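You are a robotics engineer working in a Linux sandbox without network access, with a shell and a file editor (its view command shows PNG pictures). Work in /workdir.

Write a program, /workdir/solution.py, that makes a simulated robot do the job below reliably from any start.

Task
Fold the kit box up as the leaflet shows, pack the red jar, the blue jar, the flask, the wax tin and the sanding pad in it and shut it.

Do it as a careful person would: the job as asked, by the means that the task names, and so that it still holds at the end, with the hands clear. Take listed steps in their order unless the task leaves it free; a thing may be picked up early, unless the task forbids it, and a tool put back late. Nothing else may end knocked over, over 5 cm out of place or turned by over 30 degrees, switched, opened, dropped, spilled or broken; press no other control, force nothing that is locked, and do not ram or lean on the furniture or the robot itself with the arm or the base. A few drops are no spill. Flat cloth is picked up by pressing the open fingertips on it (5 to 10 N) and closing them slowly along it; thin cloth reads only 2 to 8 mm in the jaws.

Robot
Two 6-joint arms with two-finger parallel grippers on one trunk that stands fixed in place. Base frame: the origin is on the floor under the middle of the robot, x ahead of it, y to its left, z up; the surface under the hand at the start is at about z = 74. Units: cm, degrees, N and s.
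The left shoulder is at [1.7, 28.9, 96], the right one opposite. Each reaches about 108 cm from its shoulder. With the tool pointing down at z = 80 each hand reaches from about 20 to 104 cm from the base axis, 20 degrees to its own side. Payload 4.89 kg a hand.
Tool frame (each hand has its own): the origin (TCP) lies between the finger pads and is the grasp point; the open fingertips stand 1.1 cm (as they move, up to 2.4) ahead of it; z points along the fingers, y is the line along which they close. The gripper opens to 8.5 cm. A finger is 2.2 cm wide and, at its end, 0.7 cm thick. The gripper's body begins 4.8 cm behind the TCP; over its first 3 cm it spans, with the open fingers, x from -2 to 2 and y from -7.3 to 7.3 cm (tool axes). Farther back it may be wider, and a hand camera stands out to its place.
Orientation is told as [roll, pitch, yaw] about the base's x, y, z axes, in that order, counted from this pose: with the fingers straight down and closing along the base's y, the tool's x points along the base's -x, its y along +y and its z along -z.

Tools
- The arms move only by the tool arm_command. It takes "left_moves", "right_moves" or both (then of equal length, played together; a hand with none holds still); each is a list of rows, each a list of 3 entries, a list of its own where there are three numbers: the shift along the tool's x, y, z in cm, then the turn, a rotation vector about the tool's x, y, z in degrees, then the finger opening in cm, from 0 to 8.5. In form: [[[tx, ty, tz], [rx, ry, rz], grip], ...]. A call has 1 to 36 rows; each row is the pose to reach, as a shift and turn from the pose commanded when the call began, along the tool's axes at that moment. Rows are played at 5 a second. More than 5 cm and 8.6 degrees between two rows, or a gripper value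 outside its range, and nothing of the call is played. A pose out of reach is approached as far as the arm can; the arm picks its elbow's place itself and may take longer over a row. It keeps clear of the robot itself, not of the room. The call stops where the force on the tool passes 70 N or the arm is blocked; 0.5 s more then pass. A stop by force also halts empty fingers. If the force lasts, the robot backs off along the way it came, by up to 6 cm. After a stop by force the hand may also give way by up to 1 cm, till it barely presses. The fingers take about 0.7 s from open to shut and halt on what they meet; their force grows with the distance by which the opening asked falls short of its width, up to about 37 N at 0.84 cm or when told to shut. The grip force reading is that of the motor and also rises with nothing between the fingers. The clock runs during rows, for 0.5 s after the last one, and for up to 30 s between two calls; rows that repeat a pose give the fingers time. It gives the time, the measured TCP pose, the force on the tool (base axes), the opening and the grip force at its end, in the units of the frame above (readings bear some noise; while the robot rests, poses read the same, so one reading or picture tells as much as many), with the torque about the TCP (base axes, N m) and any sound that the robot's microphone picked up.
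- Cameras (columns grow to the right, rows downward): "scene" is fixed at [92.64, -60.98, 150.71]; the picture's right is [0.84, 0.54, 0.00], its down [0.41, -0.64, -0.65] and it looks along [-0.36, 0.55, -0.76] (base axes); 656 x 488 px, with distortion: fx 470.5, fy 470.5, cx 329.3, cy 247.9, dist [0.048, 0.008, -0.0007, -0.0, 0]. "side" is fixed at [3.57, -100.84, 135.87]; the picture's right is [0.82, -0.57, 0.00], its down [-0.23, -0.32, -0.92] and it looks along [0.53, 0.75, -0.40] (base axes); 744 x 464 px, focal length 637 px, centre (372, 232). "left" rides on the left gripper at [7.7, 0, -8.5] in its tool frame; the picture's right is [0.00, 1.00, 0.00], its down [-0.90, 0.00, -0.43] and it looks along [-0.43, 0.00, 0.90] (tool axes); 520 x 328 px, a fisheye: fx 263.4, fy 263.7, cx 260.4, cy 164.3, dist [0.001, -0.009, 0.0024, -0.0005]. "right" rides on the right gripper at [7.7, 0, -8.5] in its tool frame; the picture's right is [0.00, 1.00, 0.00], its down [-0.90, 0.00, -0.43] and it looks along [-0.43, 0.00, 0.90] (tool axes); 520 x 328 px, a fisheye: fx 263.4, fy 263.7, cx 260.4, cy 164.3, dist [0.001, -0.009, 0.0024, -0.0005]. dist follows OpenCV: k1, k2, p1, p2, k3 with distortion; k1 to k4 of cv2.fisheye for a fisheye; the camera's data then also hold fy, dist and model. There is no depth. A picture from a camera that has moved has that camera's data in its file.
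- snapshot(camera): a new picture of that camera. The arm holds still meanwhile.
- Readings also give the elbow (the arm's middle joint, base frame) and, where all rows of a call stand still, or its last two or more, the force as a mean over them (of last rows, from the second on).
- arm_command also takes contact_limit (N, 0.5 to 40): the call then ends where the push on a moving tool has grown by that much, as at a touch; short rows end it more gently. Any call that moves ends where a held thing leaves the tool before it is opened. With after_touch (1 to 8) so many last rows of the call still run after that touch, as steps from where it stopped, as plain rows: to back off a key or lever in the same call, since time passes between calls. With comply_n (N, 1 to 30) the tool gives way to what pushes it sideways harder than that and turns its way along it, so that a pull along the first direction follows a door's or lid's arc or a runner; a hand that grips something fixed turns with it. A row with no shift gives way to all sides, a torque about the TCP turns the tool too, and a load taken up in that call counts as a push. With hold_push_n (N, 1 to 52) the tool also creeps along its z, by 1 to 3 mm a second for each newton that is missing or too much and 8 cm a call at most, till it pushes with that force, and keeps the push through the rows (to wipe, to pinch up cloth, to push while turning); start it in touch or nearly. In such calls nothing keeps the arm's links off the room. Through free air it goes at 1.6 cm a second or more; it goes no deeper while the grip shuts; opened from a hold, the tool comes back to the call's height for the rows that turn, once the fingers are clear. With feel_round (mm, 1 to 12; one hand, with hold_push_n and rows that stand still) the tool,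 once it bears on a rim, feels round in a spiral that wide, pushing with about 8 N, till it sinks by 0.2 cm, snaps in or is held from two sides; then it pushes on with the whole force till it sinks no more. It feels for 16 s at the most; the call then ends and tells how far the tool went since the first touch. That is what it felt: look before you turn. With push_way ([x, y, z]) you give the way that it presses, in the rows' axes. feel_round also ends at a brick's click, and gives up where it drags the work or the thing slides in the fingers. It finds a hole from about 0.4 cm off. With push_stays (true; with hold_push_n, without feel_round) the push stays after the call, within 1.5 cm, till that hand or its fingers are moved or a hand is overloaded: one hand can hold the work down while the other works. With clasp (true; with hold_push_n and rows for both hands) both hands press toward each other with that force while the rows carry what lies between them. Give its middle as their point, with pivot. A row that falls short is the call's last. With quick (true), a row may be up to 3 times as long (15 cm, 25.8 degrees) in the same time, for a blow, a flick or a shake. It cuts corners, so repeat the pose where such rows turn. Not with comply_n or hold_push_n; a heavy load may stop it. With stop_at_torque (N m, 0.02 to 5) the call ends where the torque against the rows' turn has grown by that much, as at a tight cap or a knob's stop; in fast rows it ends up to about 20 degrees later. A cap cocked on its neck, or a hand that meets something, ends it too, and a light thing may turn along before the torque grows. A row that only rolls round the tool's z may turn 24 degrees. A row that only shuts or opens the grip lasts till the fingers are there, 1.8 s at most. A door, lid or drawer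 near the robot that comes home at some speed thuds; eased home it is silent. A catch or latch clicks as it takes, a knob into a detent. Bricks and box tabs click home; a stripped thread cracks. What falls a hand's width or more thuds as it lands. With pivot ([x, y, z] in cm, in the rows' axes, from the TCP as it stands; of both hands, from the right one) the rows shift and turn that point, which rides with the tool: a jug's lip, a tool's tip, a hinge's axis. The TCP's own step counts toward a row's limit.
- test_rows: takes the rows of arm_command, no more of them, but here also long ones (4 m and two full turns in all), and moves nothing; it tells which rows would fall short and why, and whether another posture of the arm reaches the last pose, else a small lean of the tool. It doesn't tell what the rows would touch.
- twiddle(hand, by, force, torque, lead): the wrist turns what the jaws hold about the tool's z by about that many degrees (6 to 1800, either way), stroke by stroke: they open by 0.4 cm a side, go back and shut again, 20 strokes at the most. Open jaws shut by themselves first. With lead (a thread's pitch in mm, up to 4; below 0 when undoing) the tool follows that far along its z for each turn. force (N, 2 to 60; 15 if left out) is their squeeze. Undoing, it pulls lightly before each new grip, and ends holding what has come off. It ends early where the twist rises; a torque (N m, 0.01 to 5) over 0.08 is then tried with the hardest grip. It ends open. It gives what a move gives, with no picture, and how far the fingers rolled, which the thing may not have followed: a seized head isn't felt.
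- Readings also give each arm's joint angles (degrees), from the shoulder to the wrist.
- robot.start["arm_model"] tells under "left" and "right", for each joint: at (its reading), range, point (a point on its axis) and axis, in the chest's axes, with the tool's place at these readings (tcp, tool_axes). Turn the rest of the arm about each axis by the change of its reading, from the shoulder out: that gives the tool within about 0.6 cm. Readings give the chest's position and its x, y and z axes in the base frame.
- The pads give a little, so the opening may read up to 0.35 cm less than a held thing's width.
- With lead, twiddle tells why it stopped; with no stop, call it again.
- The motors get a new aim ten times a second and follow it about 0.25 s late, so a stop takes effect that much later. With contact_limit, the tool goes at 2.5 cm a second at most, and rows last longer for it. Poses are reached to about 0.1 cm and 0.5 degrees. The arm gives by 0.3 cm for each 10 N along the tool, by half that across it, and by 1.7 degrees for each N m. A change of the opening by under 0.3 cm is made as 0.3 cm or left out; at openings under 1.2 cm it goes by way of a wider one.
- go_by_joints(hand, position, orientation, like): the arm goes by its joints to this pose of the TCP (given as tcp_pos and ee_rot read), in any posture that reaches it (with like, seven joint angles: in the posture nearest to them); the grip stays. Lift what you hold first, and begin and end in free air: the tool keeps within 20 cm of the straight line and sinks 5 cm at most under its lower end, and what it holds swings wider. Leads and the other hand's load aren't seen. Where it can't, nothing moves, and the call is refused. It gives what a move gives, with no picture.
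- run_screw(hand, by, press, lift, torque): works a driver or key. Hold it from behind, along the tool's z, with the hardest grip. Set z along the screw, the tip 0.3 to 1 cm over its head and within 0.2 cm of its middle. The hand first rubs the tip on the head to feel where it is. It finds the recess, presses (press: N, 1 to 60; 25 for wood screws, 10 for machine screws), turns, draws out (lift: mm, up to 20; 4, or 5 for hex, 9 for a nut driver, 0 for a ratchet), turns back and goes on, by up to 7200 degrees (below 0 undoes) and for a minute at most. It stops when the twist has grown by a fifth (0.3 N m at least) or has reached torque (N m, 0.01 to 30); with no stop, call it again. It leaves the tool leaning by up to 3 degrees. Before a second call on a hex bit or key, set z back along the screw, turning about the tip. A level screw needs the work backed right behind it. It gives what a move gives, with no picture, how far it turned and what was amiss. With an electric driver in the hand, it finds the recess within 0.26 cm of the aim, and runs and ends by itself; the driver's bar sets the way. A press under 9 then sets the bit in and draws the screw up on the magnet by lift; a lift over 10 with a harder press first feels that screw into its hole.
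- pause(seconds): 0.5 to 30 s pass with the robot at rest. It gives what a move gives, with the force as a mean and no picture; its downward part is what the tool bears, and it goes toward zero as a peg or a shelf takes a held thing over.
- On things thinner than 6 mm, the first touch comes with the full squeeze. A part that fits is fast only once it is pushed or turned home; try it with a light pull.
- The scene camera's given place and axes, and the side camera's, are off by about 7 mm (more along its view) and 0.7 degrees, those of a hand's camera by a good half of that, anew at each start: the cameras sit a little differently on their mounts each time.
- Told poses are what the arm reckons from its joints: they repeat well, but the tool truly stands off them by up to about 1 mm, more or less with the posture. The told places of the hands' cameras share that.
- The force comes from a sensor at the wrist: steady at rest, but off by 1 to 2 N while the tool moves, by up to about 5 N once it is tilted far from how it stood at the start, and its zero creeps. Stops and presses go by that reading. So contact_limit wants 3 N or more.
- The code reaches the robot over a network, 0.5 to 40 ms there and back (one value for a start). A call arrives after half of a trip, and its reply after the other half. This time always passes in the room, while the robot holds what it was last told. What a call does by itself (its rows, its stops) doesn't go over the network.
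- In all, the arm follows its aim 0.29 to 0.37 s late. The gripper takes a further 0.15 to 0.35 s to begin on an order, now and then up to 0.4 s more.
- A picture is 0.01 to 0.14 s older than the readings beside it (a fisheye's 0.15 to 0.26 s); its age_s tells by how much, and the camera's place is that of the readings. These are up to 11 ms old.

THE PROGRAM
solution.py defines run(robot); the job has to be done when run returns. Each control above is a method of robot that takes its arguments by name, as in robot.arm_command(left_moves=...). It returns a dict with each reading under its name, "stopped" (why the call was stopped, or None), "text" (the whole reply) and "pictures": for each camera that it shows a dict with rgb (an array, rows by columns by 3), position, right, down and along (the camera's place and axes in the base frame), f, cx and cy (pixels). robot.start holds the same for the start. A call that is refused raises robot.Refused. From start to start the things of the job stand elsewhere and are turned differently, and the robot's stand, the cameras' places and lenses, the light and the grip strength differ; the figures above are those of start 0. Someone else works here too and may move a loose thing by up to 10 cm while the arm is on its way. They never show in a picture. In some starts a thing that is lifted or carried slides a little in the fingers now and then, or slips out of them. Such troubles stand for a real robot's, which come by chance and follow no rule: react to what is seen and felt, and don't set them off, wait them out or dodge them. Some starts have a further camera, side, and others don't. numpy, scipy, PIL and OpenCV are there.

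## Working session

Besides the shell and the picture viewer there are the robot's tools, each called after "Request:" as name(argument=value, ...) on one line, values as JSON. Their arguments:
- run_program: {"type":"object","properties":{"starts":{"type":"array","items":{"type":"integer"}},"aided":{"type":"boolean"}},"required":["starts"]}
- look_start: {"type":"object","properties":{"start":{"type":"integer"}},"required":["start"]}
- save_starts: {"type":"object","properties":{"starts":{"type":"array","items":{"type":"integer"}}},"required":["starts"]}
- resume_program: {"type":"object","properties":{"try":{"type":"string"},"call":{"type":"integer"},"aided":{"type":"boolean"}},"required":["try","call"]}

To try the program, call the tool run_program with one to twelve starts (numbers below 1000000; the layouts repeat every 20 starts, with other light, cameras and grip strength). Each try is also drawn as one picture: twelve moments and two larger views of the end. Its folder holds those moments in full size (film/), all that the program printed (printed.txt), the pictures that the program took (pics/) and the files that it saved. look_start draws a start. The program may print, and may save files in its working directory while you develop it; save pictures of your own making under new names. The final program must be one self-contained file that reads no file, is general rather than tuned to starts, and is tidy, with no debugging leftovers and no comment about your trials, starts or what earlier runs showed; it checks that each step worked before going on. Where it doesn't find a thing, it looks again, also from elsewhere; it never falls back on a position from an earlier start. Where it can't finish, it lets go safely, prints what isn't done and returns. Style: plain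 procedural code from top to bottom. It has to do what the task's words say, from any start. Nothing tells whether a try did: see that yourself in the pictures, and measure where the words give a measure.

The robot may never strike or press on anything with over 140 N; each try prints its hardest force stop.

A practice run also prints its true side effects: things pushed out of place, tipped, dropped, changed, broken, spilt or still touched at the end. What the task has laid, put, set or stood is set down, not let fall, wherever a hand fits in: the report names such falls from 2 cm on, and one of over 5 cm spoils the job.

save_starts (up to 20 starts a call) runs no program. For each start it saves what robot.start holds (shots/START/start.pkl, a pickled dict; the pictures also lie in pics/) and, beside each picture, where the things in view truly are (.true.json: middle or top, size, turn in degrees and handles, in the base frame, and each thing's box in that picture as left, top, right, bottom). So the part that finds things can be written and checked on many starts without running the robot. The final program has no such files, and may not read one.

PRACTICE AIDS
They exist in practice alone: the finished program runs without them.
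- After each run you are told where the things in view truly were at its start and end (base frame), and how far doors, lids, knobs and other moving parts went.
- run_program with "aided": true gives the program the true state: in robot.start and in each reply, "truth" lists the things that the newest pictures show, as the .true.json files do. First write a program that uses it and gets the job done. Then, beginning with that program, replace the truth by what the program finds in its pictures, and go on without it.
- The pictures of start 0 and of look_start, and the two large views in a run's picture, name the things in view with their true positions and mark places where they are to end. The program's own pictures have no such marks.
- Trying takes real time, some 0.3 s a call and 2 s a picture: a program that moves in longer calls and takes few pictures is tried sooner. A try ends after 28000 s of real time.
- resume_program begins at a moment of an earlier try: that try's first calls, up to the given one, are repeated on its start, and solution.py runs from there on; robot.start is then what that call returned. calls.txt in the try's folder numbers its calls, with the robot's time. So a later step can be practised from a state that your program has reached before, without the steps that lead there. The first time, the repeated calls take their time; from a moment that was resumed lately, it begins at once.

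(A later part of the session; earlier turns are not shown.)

```bash
cd /workdir; for i in 6 9 10 11 12 13 14 15 16 17; do echo "#### e$i"; cat dev/e$i.py; done
```

```text
#### e6


def run(robot):
    begin(robot)
    S['box'] = true_box()
    state('start')
    move({'left': at_box([-10, 14, 14], posture(-90), 5), 'right': at_box([0, -8, 14], posture(0, 28, -Y))})
    hold('right', [0, -3, 0], posture(0, 28, -Y), 50)
    for sx in (-1, 1):
        S['box'] = true_box()
        fold_flat('left', X * 9.65 * sx + Y * 3.5, X * sx, 5.55, -90, 160)
        expect('Lside' if sx < 0 else 'Rside', 70)
        move({'left': at_box([sx * 10, 9, 10], posture(-90), 5)})
        if sx < 0: move({'left': at_box([10, 9, 10], posture(-90), 5)})
    for sx in (1, -1):
        S['box'] = true_box()
        fold_ear('left', sx, 1, posture(-90), 155)
    state('back ears')
    move({'right': shifted(S['right'], Z * 10)})
    move({'right': at_box([0, -16, 12], posture(0)), 'left': at_box([0, 12, 10], posture(0, 28, Y))})
    S['box'] = true_box()
    move({'left': at_box([0, 4.0, 9], posture(0, 28, Y))})
    hold('left', [0, 4.0, 0], posture(0, 28, Y))
    for sx in (1, -1):
        S['box'] = true_box()
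        fold_ear('right', sx, -1, posture(0), 152)
    state('front ears')
    S['box'] = true_box()
    fold_flat('right', -Y * 8.16, -Y, 11.35, 0, 92, newtons=8, seconds=3, curl=0.3, overlap=1.8, back=35)
    expect('front', 15)
    S['box'] = true_box()
    roll_front('right')
#### e9


def run(robot):
    begin(robot)
    S['box'] = true_box()
    hand='right'
    length=11.35
    for N in (8,14):
        pose = pad_poses(-Y*8.16, -Y, 0, 5.0)
        move({hand: pose(length+0.9, 4)})
        edge, preload = catch_edge(hand, pose, box_axes() @ Y, length, N)
        for h in (0.2,0.5,0.8,1.1,1.5,2.0,2.5,3.0,3.5,4.0,4.6):
            a=np.degrees(np.arcsin(h/length))
            move({hand: pose(edge*cos(a)-preload-0.3*min(a/25,1), h)})
            t=things(); p=in_box(tip_of(hand))+[0,-2.49,-0.26]
            f,tp,i=[t[n]['now'] for n in ('front','top','inner')]
            z=5.52*sin(f)+0.67*sin(f+tp)+5.15*sin(f+tp+i); y=5.52*cos(f)+0.67*cos(f+tp)+5.15*cos(f+tp+i)
            print(f"h {h} tip {p[1]:.2f} {p[2]:.2f} ang {f} {tp} {i} card {-8.16-y:.2f} {z:.2f} F {force(hand)} g {reading(hand,'finger_gap')}")
            if z<0.5*p[2]-0.2: break
        move({hand: pose(length+0.9, h)})
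#### e10


def run(robot):
    begin(robot)
    S['box'] = true_box()
    state('start')
    h = 'right'
    R = posture(0)
    raise_hand(h, 9)
    move({h: at_box([0, -7.6, 9], R, 0)})
    move({h: at_box([0, -7.6, 6.5], R, 0)})
    for n in (8, 16, 28, 40):
        move({h: [S[h]] * 7}, hold_push_n=n, push=-Z)
        state(f'press {n} F {force(h)} tip {in_box(tip_of(h))}')
    print(S['reply']['text'], S['reply'].keys())
    move({h: at_box([0, -7.6, 9], R, 0)})
    state('up')
    move({h: at_box([0, -3, 9], posture(0, 30, -Y), 8.5)})
    shot('right')
    shot('scene')
    T = things()
    for n in ('front', 'top', 'inner'): print(T.get(n))
#### e11


def run(robot):
    begin(robot)
    S['box'] = true_box()
    state('start')
    move({'left': shifted(S['left'], Z * 10)})
    move({'left': at_box([0, 34, 10], posture(0), 5), 'right': at_box([0, 0, 12], posture(90, 15, -Y))})
    S['box'] = true_box()
    hold('right', [0, 15.5, 0], posture(90, 15, -Y), 45)
    S['box'] = true_box()
    fold_flat('left', Y * 28.96, Y, 4.6, 0, 168, gap=4.0)
    expect('flap', 60)
    move({'left': at_box([0, 28, 10], posture(-90), 5)})
    for sx in (-1, 1):
        S['box'] = true_box()
        move({'left': at_box([sx * 10, 28, 10], posture(-90), 5)})
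        fold_flat('left', X * 9.22 * sx + Y * 23, X * sx, 4.25, -90, 168)
        expect('Lw' if sx < 0 else 'Rw', 60)
        move({'left': at_box([sx * 10, 28, 10], posture(-90), 5)})
#### e12


def lid_pose(wall, lid, along, lean):
    bend = np.array([0, 8.16 + 5.49 * cos(wall), HALF + 5.49 * sin(wall)])
    a = wall + lid
    face = np.array([0, sin(a), -cos(a)])
    R = posture(0, lean, Y)
    side = abs(face @ R[:, 1])
    return at_box(bend + along * np.array([0, cos(a), sin(a)]) + face * (HALF + 0.9 * side), R)


def run(robot):
    begin(robot)
    S['box'] = true_box()
    state('start')
    def pose(a, gap):
        R = posture(0, 5 + 0.8 * a, -Y)
        return at_box(np.array([0, 8.16 + 21.0 * cos(a), HALF + 21.0 * sin(a)]) - 1.3 * R[:, 2], R, gap)
    move({'left': [pose(a, 0) for a in np.linspace(0, 42, 12)[1:]]})
    state(f'lift {force("left")} {reading("left", "finger_gap")} {reading("left", "moment")}')
    rest(3)
    move({'left': [pose(a, 0) for a in np.linspace(42, 16, 6)[1:]]})
    state(f'back {force("left")}')
    move({'left': (*S['left'][:2], 6)})
    state('open')
    move({'left': shifted(S['left'], Z * 8)})
    state('clear')
    R = posture(0, 50, Y)
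    move({'left': [at_box([0, 34, 13], posture(0, 20, Y)), at_box([0, 34, 3], R), at_box([0, 28, 1.5], R)]})
    state('behind')
    for part in ((12, 20, 30, 40), (50, 60, 70, 80, 91)):
        move({'left': [lid_pose(a, 0, 13.3, 50) for a in part]}, cm=1.5)
        state(f'push {a if 0 else part[-1]} {force("left")}')
    rest(4)
    move({'left': [lid_pose(a, 0, 13.3, 50) for a in (80, 70, 60, 50, 40, 30)]}, cm=1.5)
    state('set')
    move({'right': shifted(S['right'], Z * 12)})
    hold('right', [0, -8.3, 5.6], posture(0, 25, -Y), 25)
    state('front held')
    move({'left': [lid_pose(a, 0, 12, 50) for a in (40, 50, 60, 70, 80, 90)]}, cm=1.5)
    for a in (15, 30, 45, 55, 62, 68, 74, 80, 85, 90):
        move({'left': lid_pose(90, a, 11, 50 - a / 3)}, cm=1.0)
        state(f'close {a} {force("left")}')
        if np.linalg.norm(force('left')) > 25: break
    rest(4)
    state(f'held {force("left")}')
    move({'left': shifted(S['left'], Z * 8)}, cm=1)
    state('released')
    shot('scene')
#### e13


def lid_pose(wall, lid, along, lean):
    bend = np.array([0, 8.16 + 5.49 * cos(wall), HALF + 5.49 * sin(wall)])
    a = wall + lid
    face = np.array([0, sin(a), -cos(a)])
    R = posture(0, lean, Y)
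    side = abs(face @ R[:, 1])
    return at_box(bend + along * np.array([0, cos(a), sin(a)]) + face * (HALF + 0.9 * side), R)


def run(robot):
    begin(robot)
    S['box'] = true_box()
    state('start')
    move({'left': at_box([0, 28, 10], posture(-90), 5)})
    for sx in (-1, 1):
        S['box'] = true_box()
        move({'left': at_box([sx * 10, 28, 10], posture(-90), 5)})
        fold_flat('left', X * 9.22 * sx + Y * 23, X * sx, 4.25, -90, 168, seconds=4)
        move({'left': at_box([sx * 10, 28, 10], posture(-90), 5)})
    S['box'] = true_box()
    fold_flat('left', Y * 28.96, Y, 4.6, 0, 110, gap=4.0, seconds=1)
    expect('flap', 40)
    move({'right': shifted(S['right'], Z * 10)})
    move({'left': at_box([0, 33, 8], posture(0, 25, Y), 4), 'right': at_box([0, 2.5, 10], posture(0, 25, -Y))})
    S['box'] = true_box()
    hold('right', [0, 2.5, 0], posture(0, 25, -Y), 30)
    S['box'] = true_box()
    def pose(a, gap, out=1.6):
        R = posture(0, min(a - 25, 25), -Y)
        return at_box(np.array([0, 8.16 + 21.0 * cos(a), HALF + 21.0 * sin(a)]) - out * R[:, 2], R, gap)
    move({'left': [pose(0, 3.5, 7), pose(0, 3.5)]}, cm=1.5)
    move({'left': pose(0, 0)})
    state(f'pinch {force("left")} {reading("left", "finger_gap")}')
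    move({'left': [pose(a, 0) for a in np.linspace(0, 55, 14)[1:]]})
    state(f'lift {force("left")}')
    rest(2)
    move({'left': [pose(a, 0) for a in np.linspace(55, 20, 6)[1:]]})
    move({'left': [pose(20, 5), pose(20, 5, 7)]})
    state('clear')
    R = posture(0, 50, Y)
    move({'left': [at_box([0, 36, 15], posture(0, 20, Y)), at_box([0, 35, 4], R), at_box([0, 28, 2.5], R)]})
    move({'left': [lid_pose(a, 0, 13.3, 50) for a in (15, 30, 40, 50, 60, 70, 80, 93)]}, cm=1.5)
    rest(4)
    state('up')
    move({'left': [lid_pose(a, 0, 13.3, 50) for a in (80, 70, 60, 50, 40, 30)]}, cm=1.5)
    state('set')
    move({'right': shifted(S['right'], Z * 12)})
    move({'right': at_box([0, -12, 14], posture(0, 25, -Y))})
    state('free')
    print(ANG)
#### e14


def lid_pose(wall, lid, along, lean):
    bend = np.array([0, 8.16 + 5.49 * cos(wall), HALF + 5.49 * sin(wall)])
    a = wall + lid
    face = np.array([0, sin(a), -cos(a)])
    R = posture(0, lean, Y)
    side = abs(face @ R[:, 1])
    return at_box(bend + along * np.array([0, cos(a), sin(a)]) + face * (HALF + 0.9 * side), R)


def cup(lid, rear, front):
    """Jaws over the lid's front fold; rear and front are (along the lid, above it) places of the fingertips."""
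    u, n = np.array([0, -sin(lid), cos(lid)]), np.array([0, cos(lid), sin(lid)])
    a, b = (np.array([0, 8.16, 5.64]) + s * u + h * n for s, h in (rear, front))
    R = posture(0, np.degrees(np.arctan2(b[2] - a[2], a[1] - b[1])), Y)
    return at_box((a + b) / 2 + X * 3.0, R, min(8.5, np.linalg.norm(b - a)))


def on_flap(flap, r):
    return 15.31 + r * cos(flap) + HALF * sin(flap), -r * sin(flap) + HALF * cos(flap)


def run(robot):
    begin(robot)
    S['box'] = true_box()
    state('start')
    R = posture(0, 60, -Y)
    lower('right', at_box(np.array([-3, -7.95, 6.4]) - R[:, 1] * 1.5, R, 3.0), 4)
    move({'right': [S['right']] * 7}, hold_push_n=18, push=-Z, push_stays=True)
    print(force('right'), in_box(tip_of('right')) + R[:, 1] * 1.5, reading('right', 'finger_gap'))
    S['box'] = true_box()
    state('front held')
    off = box_axes() @ X * 3.0
    move({'left': [shifted(lid_pose(a, 0, 12, 50), off) for a in (30, 40, 50, 60, 70, 80, 90)]}, cm=2)
    move({'left': [shifted(lid_pose(90, a, 12, 50), off) for a in (10, 20, 30, 40)]}, cm=2)
    state(f'close {force("left")}')
    steps = [(42, (11.3, 0.2), (19.7, 0.2)), (44, (11.2, 0.2), (19.3, -2.2)), (46, (11.6, 0.2), (18.7, -4.5)),
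             (48, (11.5, 0.2), on_flap(62, 5.0)), (50, (11.3, 0.2), on_flap(72, 5.0)), (52, (11, 0.2), on_flap(84, 4.9)), (55, (10.5, 0.2), on_flap(96, 4.6)),
             (62, (10, 0.2), on_flap(104, 4.0)), (68, (10, 0.2), on_flap(107, 3.5)), (72, (10, 0.2), on_flap(107, 3.2)), (76, (10, 0.2), on_flap(104, 2.9)),
             (79, (10, 0.2), (15.9, -1.8)), (82, (10, 0.2), (16.2, 0.8)), (87, (10, 0.2), (16.2, 1.0)), (93, (10, 0.2), (16.2, 1.0))]
    for s in steps:
        move({'left': cup(*s)}, cm=1.0)
        state(f'cup {s[0]} {force("left")} {force("right")}')
        if np.linalg.norm(force('left')) > 30: break
    rest(3)
    move({'left': shifted(S['left'], Z * 8)}, cm=1)
    state('released')
    move({'right': shifted(S['right'], Z * 8 - Y * 8)}, cm=1)
    rest(20)
    state('rested')
    print(ANG)
#### e15


def lid_point(wall, lid, along):
    a = wall + lid
    bend = np.array([0, 8.16 + 5.49 * cos(wall), HALF + 5.49 * sin(wall)])
    return bend + along * np.array([0, cos(a), sin(a)]) + HALF * np.array([0, sin(a), -cos(a)])


def lid_push(wall, lid, along, lean, gap=7.0):
    """The front finger of the open hand bears on the lid."""
    R = posture(0, lean, Y)
    thick = 0.7 if wall + lid + lean < 180 else 0.0
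    return at_box(lid_point(wall, lid, along) + R[:, 1] * (gap / 2 + thick), R, gap)


def lid_cup(lid, along, low, clear=0.0):
    a, b = lid_point(90, lid, along), np.array([0, 8.31 + clear, low])
    R = posture(0, np.degrees(np.arctan2(a[2] - b[2], b[1] - a[1])), Y)
    return at_box((a + b) / 2, R, np.linalg.norm(b - a))


def run(robot):
    begin(robot)
    S['box'] = true_box()
    state('front held')
    move({'left': [lid_push(25, 0, 17, 50), lid_push(30, 0, 13, 50)]})
    move({'left': [lid_push(a, 0, s, 50) for a, s in ((40, 13), (50, 13), (60, 12.5), (70, 12), (80, 10), (90, 8))]}, cm=2)
    state(f'up {force("left")}')
    move({'left': [lid_push(90, a, s, 50) for a, s in ((10, 7), (20, 6.3), (30, 6), (40, 5.6))]}, cm=1)
    state(f'close {force("left")}')
    for a, clear in ((50, 0.4), (57, 0.1), (62, 0.0)):
        move({'left': lid_cup(a, 5.4, 3.6, clear)}, cm=0.7)
        state(f'cup {a} {force("left")}')
    move({'right': shifted(S['right'], box_axes() @ [0, -4, 2.5])})
    R = posture(90, 10, -Y)
    def horn(y, z): return at_box([0, y - 1.1, z], R)
    move({'right': [at_box([0, -16, 9], posture(0, 30, -Y)), horn(-14, 9.5), horn(-10.6, 9.5)]})
    state(f'near {force("right")}')
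    for y, z in ((-9.6, 9.1), (-8.6, 8.2), (-7.8, 7.2), (-7.15, 6.3)):
        move({'right': horn(y, z)}, cm=0.5)
        state(f'horn {y} {force("right")} {force("left")}')
    move({'right': [S['right']] * 5}, hold_push_n=10, push=-Z, push_stays=True)
    for a in (68, 73, 78, 83):
        move({'left': lid_cup(a, 5.8, 3.4)}, cm=0.7)
        state(f'cup {a} {force("left")} {force("right")}')
        if np.linalg.norm(force('left')) > 30: raise Trouble('jam')
    move({'right': shifted(S['right'], box_axes() @ [0, -5, 5])})
    for a in (88, 93):
        move({'left': lid_cup(a, 6.5, 3.2)}, cm=0.7)
        state(f'cup {a} {force("left")}')
    rest(3)
    move({'left': shifted(S['left'], box_axes() @ [0, 3, 8])}, cm=1)
    state('released')
    rest(25)
    state('rested')
    print(ANG)
#### e16


def run(robot):
    begin(robot)
    S['box'] = true_box()
    state('start')
    move({'left': at_box([0, 24, 14], posture(-90), 0), 'right': at_box([0, -3, 14], posture(90, 15, -Y))})
    S['box'] = true_box()
    hold('right', [0, 0, 0], posture(90, 15, -Y), 50)
    for name, R, gap in (('closed', posture(-90), 0), ('open', posture(-90), 6), ('leanx', posture(-90, 15, Y), 0), ('leany', posture(-90, 15, X), 0)):
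        move({'left': at_box([-3, 22, 1.3], R, gap)})
        zero = force('left')
        move({'left': [S['left']] * 5}, hold_push_n=10, push=-Z)
        b0 = true_box()
        move({'left': shifted(S['left'], box_axes() @ X * 3)}, cm=0.3, hold_push_n=10, push=-Z)
        F = force('left') - zero
        print(name, F, 'mu', round(np.hypot(F[0], F[1]) / F[2], 2), true_box() - b0)
        move({'left': shifted(S['left'], Z * 4)})
    move({'right': shifted(S['right'], Z * 5)})
    S['box'] = true_box()
    move({'right': at_box([0, 0, 1.3], posture(90))})
    zero = force('right')
    move({'right': [S['right']] * 5}, hold_push_n=15, push=-Z)
    b0 = true_box()
    move({'right': shifted(S['right'], box_axes() @ -X * 2)}, cm=0.2, hold_push_n=15, push=-Z)
    F = force('right') - zero
    print('drag', F, 'mu', round(np.hypot(F[0], F[1]) / F[2], 2), true_box() - b0)
    move({'right': shifted(S['right'], Z * 5), 'left': at_box([-10, 28, 10], posture(-90), 5)})
    S['box'] = true_box()
    hold('right', [0, 15.5, 0], posture(90, 15, -Y), 45)
    S['box'] = true_box()
    fold_flat('left', -X * 9.22 + Y * 23, -X, 4.25, -90, 168, seconds=4)
#### e17


def run(robot):
    begin(robot)
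    S['box'] = np.zeros(3)
    seen = dict(things())
    move({h: at_box([58, s * 23, 38], posture(0, 12, X)) for h, s in (('left', 1), ('right', -1))})
    for h in ('left', 'right'):
        shot(h, 'survey1_' + h); seen.update({k: v for k, v in things().items() if 0})
    move({h: at_box([66, s * 26, 38], posture(-90 * s, 12, -Y * s)) for h, s in (('left', 1), ('right', -1))})
    for h in ('left', 'right'):
        shot(h, 'survey2_' + h)
    shot('scene', 'survey2_scene')
    seen.update(things())
    for n in ('red jar', 'blue jar', 'flask', 'wax tin', 'sanding pad'):
        if n not in seen: continue
        c = np.array(seen[n]['centre'])
        h = 'left' if c[1] > 0 else 'right'
        R = posture(0, 20 if c[0] > 76 else 0, -X)
        move({h: [at_box([min(c[0], 80), c[1], 25], R, 8.5), at_box(np.array([c[0], c[1], 1]) - 11 * R[:, 2], R, 8.5)]})
        shot(h, 'item_' + n.replace(' ', '_'))
        move({h: at_box([min(c[0], 70), c[1], 25], R, 8.5)})
```

View /workdir/start0/pics/000_scene.png

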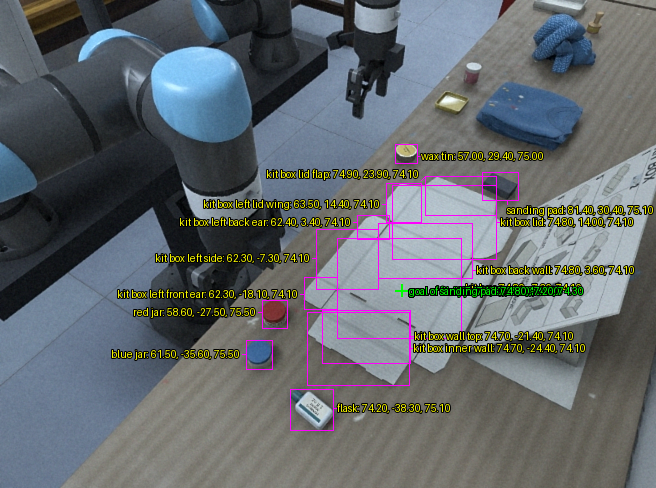

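```bash
cd /workdir; cat dev/e7.py dev/e8.py; ls runs; for r in 020 021 022 023 024 025; do d=$(ls -d runs/${r}_*); echo "#### $d"; ls $d; cat $d/printed.txt | cut -c1-260 | tail -45; done
```

```text
def run(robot):
    begin(robot)
    S['box'] = true_box()
    move({'right': shifted(S['right'], Z * 10)})
    move({'right': at_box([0, -16, 12], posture(0))})
    S['box'] = true_box()
    move({'left': at_box([0, 4.0, 9], posture(0, 28, Y))})
    hold('left', [0, 4.0, 0], posture(0, 28, Y))
    for sx in (1, -1):
        S['box'] = true_box()
        fold_ear('right', sx, -1, posture(0), 155)
    state('front ears')
    shot('scene')
    S['box'] = true_box()
    front_up('right')
    shot('scene')
    for a in (30, 50, 70, 90):
        R = posture(0)
        move({'right': at_box(roll_point(a, 3.4) - Y * 0.7 * cos(a), R)}, cm=1.0)
        state(f'roll {a} F {force("right")}')
    move({'right': [roll_pose(90, 0, 1.3), roll_pose(90, 5, 3.0), roll_pose(90, 12, 4.6), roll_pose(90, 12, 5.0), roll_pose(90, 25, 5.0), roll_pose(90, 25)]}, cm=0.6, deg=4)
    state(f'forked F {force("right")}')
    shot('scene')
    for a in (105, 120, 135, 150, 165, 180):
        move({'right': roll_pose(a, (180 - a) * 0.27)}, cm=0.3, deg=2)
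        state(f'roll {a} F {force("right")} gap {reading("right", "finger_gap")} {reading("right", "finger_force")}')
    shot('scene')
    move({'right': (*S['right'][:2], 0.0)})
    state(f'squeeze F {force("right")} gap {reading("right", "finger_gap")} {reading("right", "finger_force")}')
    move({'right': (*S['right'][:2], 4.0)})
    state(f'open F {force("right")}')
    shot('scene')


def run(robot):
    begin(robot)
    S['box'] = true_box()
    front_up('right')
    expect('front', 35)
    S['box'] = true_box()
    roll_front('right')
002_start0
003_start0
004_start0
005_start0
006_start0
007_start0
008_start0
009_start15
010_start15
011_start15
012_start15
013_start15
014_start15
015_start15
016_start15
017_start15
018_start15
019_start15
020_start15
021_start15
022_start15
023_start15
024_start15
025_start15
026_start15
027_start15
028_start15
029_start15
030_start15
031_start15
032_start15
033_start15
034_start15
035_start2
035_start3
035_start6
035_start8
036_start0
036_start11
036_start13
036_start17
036_start19
036_start5
036_start7
036_start9
#### runs/020_start15
calls.txt
film
film.png
pics
printed.txt
solution.py
t0 start ([56.6, 5.5, 74.1], 8.0, 0) 
t17   catch 4.90 push 10.0 [-10.6  -1.9   5.2] ([56.7, 5.5, 74.1], 8.0, 0) 
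t18   catch 4.65 push 11.3 [-11.9  -1.5   5. ] ([56.8, 5.5, 74.1], 8.0, 0) 
t19   catch 4.46 push 13.4 [-14.   -1.8   5.4] ([56.9, 5.5, 74.1], 7.0, 0) 
   !! hands 0.9 apart at t19 row 28/29
t31 over 160 F [-3.1 -2.   7.6] ([57.0, 5.5, 74.1], 7.0, 0) Lbe=-58 Lfe=-58 Lside=155
t33   set ([57.0, 5.5, 74.1], 7.0, 0) Lbe=-29 Lfe=-29 Lside=89
t42   catch 4.90 push 11.7 [11.9  0.8 -0.4] ([57.0, 5.5, 74.1], 7.0, 0) Lfe=-29 Lside=89
t43   catch 4.73 push 14.7 [15.1 -0.4 -0.2] ([57.0, 5.5, 74.1], 7.0, 0) Lfe=-29 Lside=89
   !! hands 0.9 apart at t43 row 28/29
t55 over 160 F [2.2 0.7 9.1] ([57.0, 5.6, 74.1], 7.0, 0) Lfe=-29 Lside=89 Rbe=-50 Rfe=-50 Rside=153
t57   set ([57.0, 5.6, 74.1], 7.0, 0) Lfe=-29 Lside=89 Rbe=-23 Rfe=-23 Rside=88
t72 ear 1 1 over 155 F [-0.5  0.3  0.1] ([57.0, 5.6, 74.1], 7.0, 0) Lfe=-29 Lside=89 Rbe=150 Rfe=-23 Rside=82
t74   set ([57.0, 5.6, 74.1], 7.0, 0) Lfe=-29 Lside=89 Rbe=87 Rfe=-23 Rside=80
t88 ear -1 1 over 155 F [0.8 0.7 0.1] ([57.0, 5.6, 74.1], 7.0, 0) Lbe=151 Lfe=-29 Lside=82 Rfe=-23 Rside=80
t90   set ([57.0, 5.6, 74.1], 7.0, 0) Lbe=87 Lfe=-29 Lside=82 Rfe=-23 Rside=80
t90 back ears ([57.0, 5.6, 74.1], 7.0, 0) Lbe=87 Lfe=-29 Lside=82 Rfe=-23 Rside=80
   t91 r tip [-0.37 -2.83  8.16] err [-0.42  0.08 -0.65] F [ 0.1 -1.3  1. ] g 0.0 
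t118 ear 1 -1 over 152 F [-0.3 -1.2  0.6] ([57.0, 5.5, 74.1], 7.0, 0) Lbe=87 Lside=82 Rbe=87 Rfe=150 Rside=84
t121   set ([57.0, 5.5, 74.1], 7.0, 0) Lbe=87 Lside=82 Rbe=87 Rfe=86 Rside=82
t135 ear -1 -1 over 152 F [ 1.  -0.5  0.6] ([57.0, 5.5, 74.1], 7.0, 0) Lbe=87 Lfe=149 Lside=85 Rbe=87 Rfe=86 Rside=82
t137   set ([57.0, 5.5, 74.1], 7.0, 0) Lbe=87 Lfe=86 Lside=84 Rbe=87 Rside=82
t137 front ears ([57.0, 5.5, 74.1], 7.0, 0) Lbe=87 Lfe=86 Lside=84 Rbe=87 Rside=82
t144   catch 11.00 push 9.5 [  1.7 -11.5   3.8] ([57.0, 5.5, 74.1], 7.0, 0) Lbe=87 Lside=84 Rbe=87 Rfe=86 Rside=82
t155 over 92 F [ 0.6 -1.4  0.1] ([57.0, 5.6, 74.1], 7.0, 0) Lbe=87 Lfe=86 Lside=84 Rbe=87 Rfe=86 Rside=82 front=2
t157   set ([57.0, 5.6, 74.1], 7.0, 0) Lbe=87 Lfe=86 Lside=84 Rbe=87 Rside=82 front=2
Traceback (most recent call last):
  File "solution.py", line 364, in run
    expect('front', 15)
    ~~~~~~^^^^^^^^^^^^^
  File "solution.py", line 206, in expect
    if not lo <= ANG[name] <= hi: raise Trouble(f'{name} is {ANG[name]}')
                                  ^^^^^^^^^^^^^^^^^^^^^^^^^^^^^^^^^^^^^^^
<run_path>.Trouble: front is 1.9
#### runs/021_start15
calls.txt
film
film.png
printed.txt
solution.py
t145   catch 11.00 push 10.8 [  3.9 -10.6   3.9] ([57.0, 5.5, 74.1], 7.0, 0) Lbe=87 Lside=84 Rbe=87 Rfe=86 Rside=82
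h 0.2 tip -19.51 0.16 ang 0.2 0.4 0.3 card -19.50 0.11 F [  2.4 -12.1   0.8] g 5.12
h 0.5 tip -19.51 0.51 ang 0.6 1.8 1.8 card -19.49 0.46 F [  4.3 -10.8   0.9] g 5.08
h 0.8 tip -19.47 0.72 ang 0.6 2.9 2.9 card -19.47 0.67 F [  2.1 -11.7   1.1] g 5.08
h 1.1 tip -19.42 1.05 ang 0.9 4.2 4.1 card -19.43 0.97 F [  2.7 -11.5   1.3] g 5.08
h 1.5 tip -19.33 1.52 ang 2.0 5.7 5.5 card -19.35 1.46 F [  1.1 -11.1   1.6] g 5.08
h 2.0 tip -19.20 2.05 ang 3.1 7.2 6.9 card -19.25 1.94 F [  0.6 -10.5   1.4] g 5.08
h 2.5 tip -19.11 2.53 ang 4.6 8.2 7.8 card -19.14 2.40 F [ 1.7 -9.6  2.1] g 5.08
h 3.0 tip -18.91 3.00 ang 5.2 10.4 10.0 card -18.95 2.91 F [  1.9 -10.3   1.9] g 5.08
h 3.5 tip -18.71 3.57 ang 7.9 10.8 10.2 card -18.77 3.46 F [ 1.4 -9.1  1.6] g 5.04
h 4.0 tip -18.45 4.13 ang 9.0 12.8 12.1 card -18.51 3.98 F [ 2.1 -8.5  2.3] g 5.08
h 4.6 tip -18.15 4.69 ang 10.7 14.4 13.5 card -18.22 4.52 F [ 2.6 -7.9  2.7] g 5.04
t161   catch 10.74 push 14.6 [  2.8 -14.6   3.4] ([57.0, 5.6, 74.1], 7.0, 0) Lbe=87 Lside=84 Rbe=87 Rfe=86 Rside=82
h 0.2 tip -19.44 0.16 ang 1.3 -0.1 0.0 card -19.50 0.25 F [  2.3 -15.1   0.3] g 5.12
h 0.5 tip -19.40 0.48 ang 1.9 1.1 0.9 card -19.48 0.57 F [  2.2 -15.1   0.8] g 5.12
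h 0.8 tip -19.36 0.79 ang 1.9 2.8 2.5 card -19.45 0.88 F [  3.1 -14.9   1.6] g 5.12
h 1.1 tip -19.31 1.14 ang 1.9 4.5 4.3 card -19.40 1.21 F [  3.3 -14.2   1.4] g 5.12
h 1.5 tip -19.23 1.54 ang 1.9 6.6 6.4 card -19.32 1.61 F [  2.3 -13.7   1.5] g 5.12
h 2.0 tip -19.06 2.08 ang 1.9 9.4 9.2 card -19.16 2.12 F [  3.1 -13.5   2.3] g 5.12
h 2.5 tip -18.94 2.57 ang 3.3 10.6 10.2 card -19.02 2.58 F [  2.3 -11.1   2.3] g 5.08
h 3.0 tip -18.69 3.09 ang 3.7 13.2 12.8 card -18.78 3.10 F [  2.9 -11.8   3. ] g 5.08
h 3.5 tip -18.49 3.65 ang 6.2 13.9 13.3 card -18.58 3.66 F [  2.5 -10.2   3. ] g 5.08
h 4.0 tip -18.29 4.10 ang 7.6 15.2 14.3 card -18.36 4.10 F [  2.3 -10.    3. ] g 5.08
h 4.6 tip -17.91 4.69 ang 8.0 21.0 14.6 card -17.94 4.64 F [ 2.8 -7.8  2.9] g 5.04
#### runs/022_start15
calls.txt
film
film.png
printed.txt
solution.py
t146 tap -1 ([57.0, 5.5, 74.1], 7.0, 0) Lbe=87 Lfe=86 Lside=90 Rbe=87 Rfe=86 Rside=82
t158 tap 1 ([57.1, 5.5, 74.1], 7.0, 0) Lbe=87 Lfe=86 Lside=90 Rbe=87 Rfe=86 Rside=89
t165   catch 10.87 push 13.3 [  1.5 -14.1   3.7] ([57.1, 5.5, 74.1], 7.0, 0) Lbe=87 Lside=90 Rbe=87 Rfe=86 Rside=89
t176 front over F [ 0.2 -0.7  0.2] ([57.1, 5.6, 74.1], 7.0, 0) Lbe=87 Lfe=86 Lside=90 Rbe=87 Rfe=86 Rside=89 top=27
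t178   set ([57.1, 5.6, 74.1], 7.0, 0) Lbe=87 Lfe=86 Lside=90 Rbe=87 Rfe=86 Rside=89 top=27
Traceback (most recent call last):
  File "solution.py", line 371, in run
    expect('front', 15)
    ~~~~~~^^^^^^^^^^^^^
  File "solution.py", line 206, in expect
    if not lo <= ANG[name] <= hi: raise Trouble(f'{name} is {ANG[name]}')
                                  ^^^^^^^^^^^^^^^^^^^^^^^^^^^^^^^^^^^^^^^
<run_path>.Trouble: front is -0.0
#### runs/023_start15
calls.txt
film
film.png
pics
printed.txt
solution.py
t165   catch 10.87 push 11.5 [  1.1 -12.6   4.1] ([57.1, 5.5, 74.1], 7.0, 0) Lbe=87 Lside=90 Rbe=87 Rfe=86 Rside=89
t171 top broken F [ 2.1 -6.8  3.8] ([57.1, 5.6, 74.1], 7.0, 0) Lbe=87 Lfe=86 Rbe=87 Rfe=86 Rside=89 front=2 inner=15 top=34
t173   set ([57.1, 5.6, 74.1], 7.0, 0) Lbe=87 Lside=90 Rbe=87 Rfe=86 Rside=89 inner=3 top=15
t175 spatula F [-0.8 -2.3  0.8] ([57.1, 5.6, 74.1], 7.0, 0) Lbe=87 Lside=90 Rbe=87 Rfe=86 Rside=89 inner=3 top=15
t178 under F [-0.1 -7.6  2.1] ([57.1, 5.6, 74.1], 7.0, 0) Lbe=87 Lfe=86 Rbe=87 Rfe=86 Rside=89 front=4 inner=8 top=24
t180 lift F [-0.4 -7.3  0.4] ([57.1, 5.6, 74.1], 7.0, 0) Lbe=87 Lfe=86 Rbe=87 Rfe=86 Rside=89 front=42 inner=4 top=18
t182 lift F [-1.3 -5.2  2. ] ([57.1, 5.6, 74.1], 7.0, 0) Lbe=87 Lfe=89 Rbe=87 Rfe=89 Rside=88 front=88 inner=4 top=16
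t190   set ([57.1, 5.6, 74.1], 7.0, 0) Lbe=87 Lside=89 Rbe=87 Rfe=86 Rside=88 front=42 inner=3 top=14
t194 fork 50 20 F [-0.7 -2.9  1.3] ([57.1, 5.6, 74.1], 7.0, 0) Lbe=87 Lside=88 Rbe=87 Rfe=86 Rside=88 front=56 inner=3 top=14
t196 fork 55 45 F [-0.5 -2.6 -0.6] ([57.1, 5.6, 74.1], 7.0, 0) Lbe=87 Lfe=88 Rbe=87 Rfe=88 Rside=88 front=70 inner=3 top=16
t197 fork 65 65 F [-0.2 -3.6  2.4] ([57.1, 5.6, 74.1], 7.0, 0) Lbe=87 Lfe=89 Rbe=87 Rfe=89 Rside=88 front=86 inner=4 top=18
t199 fork 78 70 F [ 0.3 -5.4  5.1] ([57.1, 5.6, 74.1], 7.0, 0) Lbe=87 Lfe=90 Rbe=87 Rfe=90 Rside=88 front=90 inner=10 top=32
t200 fork 90 70 F [-1.9 -5.8  5.9] ([57.1, 5.6, 74.1], 7.0, 0) Lbe=87 Lfe=90 Rbe=87 Rfe=90 Rside=88 front=90 inner=12 top=50
t202 roll 80 F [-1.6 -4.5  5.5] gap 4.6 1.8 ([57.1, 5.6, 74.1], 7.0, 0) Lbe=87 Lfe=90 Rbe=87 Rfe=90 Rside=88 front=90 inner=12 top=64
t204 roll 90 F [-1.7 -4.7  6.4] gap 4.36 2.5 ([57.1, 5.6, 74.1], 7.0, 0) Lbe=87 Lfe=90 Rbe=87 Rfe=90 Rside=88 front=90 inner=13 top=74
t206 roll 105 F [-1.6 -3.9  9.2] gap 4.2 2.5 ([57.1, 5.6, 74.1], 7.0, 0) Lbe=87 Lfe=90 Rbe=87 Rfe=90 Rside=89 front=90 inner=13 top=90
t207 roll 120 F [-1.9 -5.1 14.5] gap 3.84 6.0 ([57.1, 5.6, 74.1], 7.0, 0) Lbe=87 Lfe=90 Rbe=87 Rfe=90 Rside=90 front=90 inner=16 top=97
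   t210 r tip [ 0.06 -6.76  3.49] err [0.05 0.03 0.17] F [-0.3 -0.9  2.6] g 3.16 stopped in row 3 (right hand): the held thing left the tool; the comma
t210 roll 135 F [-0.3 -0.9  2.6] gap 3.16 1.8 ([57.1, 5.6, 74.1], 7.0, 0) Lbe=87 Lfe=90 Rbe=87 Rfe=90 Rside=90 front=90 inner=31 top=97
   t212 r tip [ 0.07 -7.08  3.05] err [0.06 0.02 0.08] F [-0.6 -1.   2.5] g 2.56 stopped in row 3 (right hand): the held thing left the tool; the comma
t212 roll 150 F [-0.6 -1.   2.5] gap 2.56 1.7 ([57.1, 5.6, 74.1], 7.0, 0) Lbe=87 Lfe=90 Rbe=87 Rfe=90 Rside=90 front=90 inner=49 top=96
t214 roll 165 F [1.1 2.  4. ] gap 1.88 0.0 ([57.1, 5.6, 74.1], 7.0, 0) Lbe=87 Lfe=90 Rbe=87 Rfe=90 Rside=90 front=89 inner=63 top=96
t216 roll 180 F [1.2 8.3 5.1] gap 1.84 32.6 ([57.1, 5.6, 74.1], 7.0, 0) Lbe=87 Lfe=90 Rbe=87 Rfe=90 Rside=90 front=89 inner=64 top=96
t217 squeeze F [1.4 8.  5.5] gap 1.84 32.5 ([57.1, 5.6, 74.1], 7.0, 0) Lbe=87 Lfe=90 Rbe=87 Rfe=90 Rside=90 front=89 inner=65 top=96
   t219 r tip [ 0.05 -7.44  3.17] err [0.01 0.32 0.32] F [1.2 2.  1.4] g 4.04 
t219 open F [1.2 2.  1.4] ([57.1, 5.6, 74.1], 7.0, 0) Lbe=87 Lfe=90 Rbe=87 Rfe=90 Rside=90 front=88 inner=50 top=90
#### runs/024_start15
calls.txt
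film
film.png
pics
printed.txt
solution.py
   > taken
t219 start ([57.1, 5.6, 74.1], 7.0, 0) Lbe=87 Lfe=90 Rbe=87 Rfe=90 Rside=90 front=88 inner=50 top=90
{'name': 'kit box front wall', 'centre': [58.1, -2.6, 76.9], 'moves': 'turns', 'axis': [-0.99, -0.12, 0.0], 'pivot': [58.0, -2.5, 74.1], 'now': 87.9, 'shut_open': [90.0, 0.0]}
{'name': 'kit box wall top', 'centre': [58.0, -2.4, 79.7], 'moves': 'turns', 'axis': [-0.99, -0.12, 0.0], 'pivot': [58.1, -2.7, 79.6], 'now': 89.7, 'shut_open': [90.0, 0.0]}
{'name': 'kit box inner wall', 'centre': [57.8, -0.2, 77.7], 'handles': [[57.6, 1.1, 76.3]], 'moves': 'turns', 'axis': [-0.99, -0.12, 0.0], 'pivot': [58.0, -2.1, 79.7], 'now': 49.9, 'shut_open': [90.0, 0.0]}
   t220 r tip [-0.05 -6.75  2.9 ] err [-0.   -0.35 -0.3 ] F [0.2 0.6 2.1] g 4.56 
t222 down F [0.6 0.5 1.3] ([57.1, 5.6, 74.1], 7.0, 0) Lbe=87 Lfe=90 Rbe=87 Rfe=90 Rside=90 front=88 inner=52 top=87
t223 pinch 3.8 F [ 0.2 -1.8  1.2] gap 3.96 6.3 ([57.1, 5.6, 74.1], 7.0, 0) Lbe=87 Lfe=90 Rbe=87 Rfe=90 Rside=90 front=88 inner=61 top=84
t224 pinch 3.2 F [ 0.1 -4.2  0.6] gap 3.04 4.4 ([57.1, 5.6, 74.1], 7.0, 0) Lbe=87 Lfe=90 Rbe=87 Rfe=90 Rside=89 front=90 inner=66 top=89
   t226 r tip [ 0.01 -6.97  1.1 ] err [ 0.02 -0.05 -0.  ] F [-1.4 -1.9 -0.4] g 2.81 stopped in row 3 (right hand): the held thing left the tool; the comma
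t226 pinch 2.8 F [-1.4 -1.9 -0.4] gap 2.81 3.6 ([57.1, 5.6, 74.1], 7.0, 0) Lbe=87 Lfe=90 Rbe=87 Rfe=90 Rside=89 front=90 inner=66 top=92
t228 pinch 2.4 F [ 2.3 -2.5  3.1] gap 2.44 4.7 ([57.1, 5.6, 74.1], 7.0, 0) Lbe=87 Lfe=90 Rbe=87 Rfe=90 Rside=89 front=89 inner=70 top=92
t230 pinch 2.0 F [ 2.2 -0.8  1.8] gap 2.2 8.8 ([57.1, 5.6, 74.1], 7.0, 0) Lbe=87 Lfe=90 Rbe=87 Rfe=90 Rside=89 front=89 inner=79 top=86
t232 pinch 1.6 F [1.  2.4 1.7] gap 1.88 15.7 ([57.1, 5.6, 74.1], 7.0, 0) Lbe=87 Lfe=90 Rbe=87 Rfe=90 Rside=89 front=89 inner=89 top=79
t234 pinch 1.0 F [ 0.6 -0.2  4.1] gap 1.08 6.6 ([57.1, 5.6, 74.1], 7.0, 0) Lbe=87 Lfe=90 Rbe=87 Rfe=90 Rside=89 front=90 inner=108 top=70
t235 pinch 0 F [ 2.  -0.7  3.8] gap 0.92 31.0 ([57.1, 5.6, 74.1], 7.0, 0) Lbe=87 Lfe=90 Rbe=87 Rfe=90 Rside=89 front=90 inner=110 top=71
t238 open ([57.1, 5.6, 74.1], 7.0, 0) Lbe=87 Lfe=90 Rbe=87 Rfe=90 Rside=89 front=90 inner=102 top=77
#### runs/025_start15
calls.txt
film
film.png
pics
printed.txt
solution.py
t238 start ([57.1, 5.6, 74.1], 7.0, 0) Lbe=87 Lfe=90 Lside=90 Rbe=87 Rside=89 front=90 inner=102 top=77
   > heard: click, click
   > heard: click, click
t244 press 8 F [ 0.9 -0.9  8.5] tip [ 0.01 -7.58  5.84] ([57.1, 5.6, 74.1], 7.0, 0) Lbe=87 Lfe=90 Lside=90 Rbe=87 Rside=89 front=90 inner=99 top=80
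t246 press 16 F [-1.9  0.  15.2] tip [ 0.01 -7.57  5.79] ([57.1, 5.6, 74.1], 7.0, 0) Lbe=87 Lfe=90 Lside=90 Rbe=87 Rside=89 front=90 inner=95 top=84
t248 press 28 F [-5.2 -0.1 27.3] tip [ 0.03 -7.44  5.7 ] ([57.1, 5.6, 74.1], 7.0, 0) Lbe=87 Lfe=90 Lside=90 Rbe=87 Rside=90 front=90 inner=87 top=92
t250 press 40 F [-8.6 -2.8 41.4] tip [ 0.03 -7.44  5.67] ([57.1, 5.6, 74.1], 7.0, 0) Lbe=87 Lfe=90 Lside=90 Rbe=87 Rside=90 front=90 inner=85 top=94
time: 250.2
left_tcp_pos: [56.56, 10.66, 76.38]
left_ee_rot: [-29.4, -0.8, 6.9]
left_ft_force: [1.4, 0.7, 44.1]
left_mean force: [1.63, 0.62, 43.55]
left_still pressing with: 45
left_moment: [-0.48, 0.27, -0.11]
left_finger_gap: 0.0
left_finger_force: 35.1
left_joint angles: [7.1, 34.2, 0.0, 119.7, 162.4, 61.8, 15.9]
left_elbow: [29.71, 38.38, 131.1]
right_tcp_pos: [58.02, -1.77, 82.07]
right_ee_rot: [-0.2, 0.0, 7.1]
right_ft_force: [-8.6, -2.8, 41.4]
right_mean force: [-8.29, -1.68, 38.33]
right_moment: [-0.22, 0.35, -0.02]
right_finger_gap: 0.0
right_finger_force: 34.5
right_joint angles: [26.0, 34.6, 0.0, 94.5, 129.1, 90.2, 18.8]
right_elbow: [27.39, -30.8, 130.99]
right joints allow a turn about the tool's z of: [150.0, -190.0]
chest position: [-0.16, -0.03, 96.01]
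chest axes: [[1.0, 0.0, 0.0018], [0.0, 1.0, 0.0002], [-0.0018, -0.0002, 1.0]] dict_keys(['stopped', 'text', 'time', 'left_tcp_pos', 'left_ee_rot', 'left_ft_force', 'left_mean force', 'left_still pressing with', 'left_moment', 'left_finger_gap', 'left_finger_fo
   t251 r tip [-0.3  -7.78  8.4 ] err [-0.27 -0.23 -0.6 ] F [0.2 0.5 0.6] g 0.0 
t251 up ([57.1, 5.6, 74.1], 7.0, 0) Lbe=87 Lfe=90 Lside=90 Rbe=87 Rside=90 front=90 inner=85 top=94
{'name': 'kit box front wall', 'centre': [58.1, -2.5, 76.9], 'moves': 'turns', 'axis': [-0.99, -0.12, 0.0], 'pivot': [58.1, -2.5, 74.1], 'now': 89.5, 'shut_open': [90.0, 0.0]}
{'name': 'kit box wall top', 'centre': [58.0, -2.2, 79.6], 'moves': 'turns', 'axis': [-0.99, -0.12, 0.0], 'pivot': [58.1, -2.6, 79.6], 'now': 94.1, 'shut_open': [90.0, 0.0]}
{'name': 'kit box inner wall', 'centre': [58.0, -1.8, 76.9], 'handles': [[58.0, -1.8, 75.0]], 'moves': 'turns', 'axis': [-0.99, -0.12, 0.0], 'pivot': [58.0, -1.9, 79.6], 'now': 85.1, 'shut_open': [90.0, 0.0]}
```

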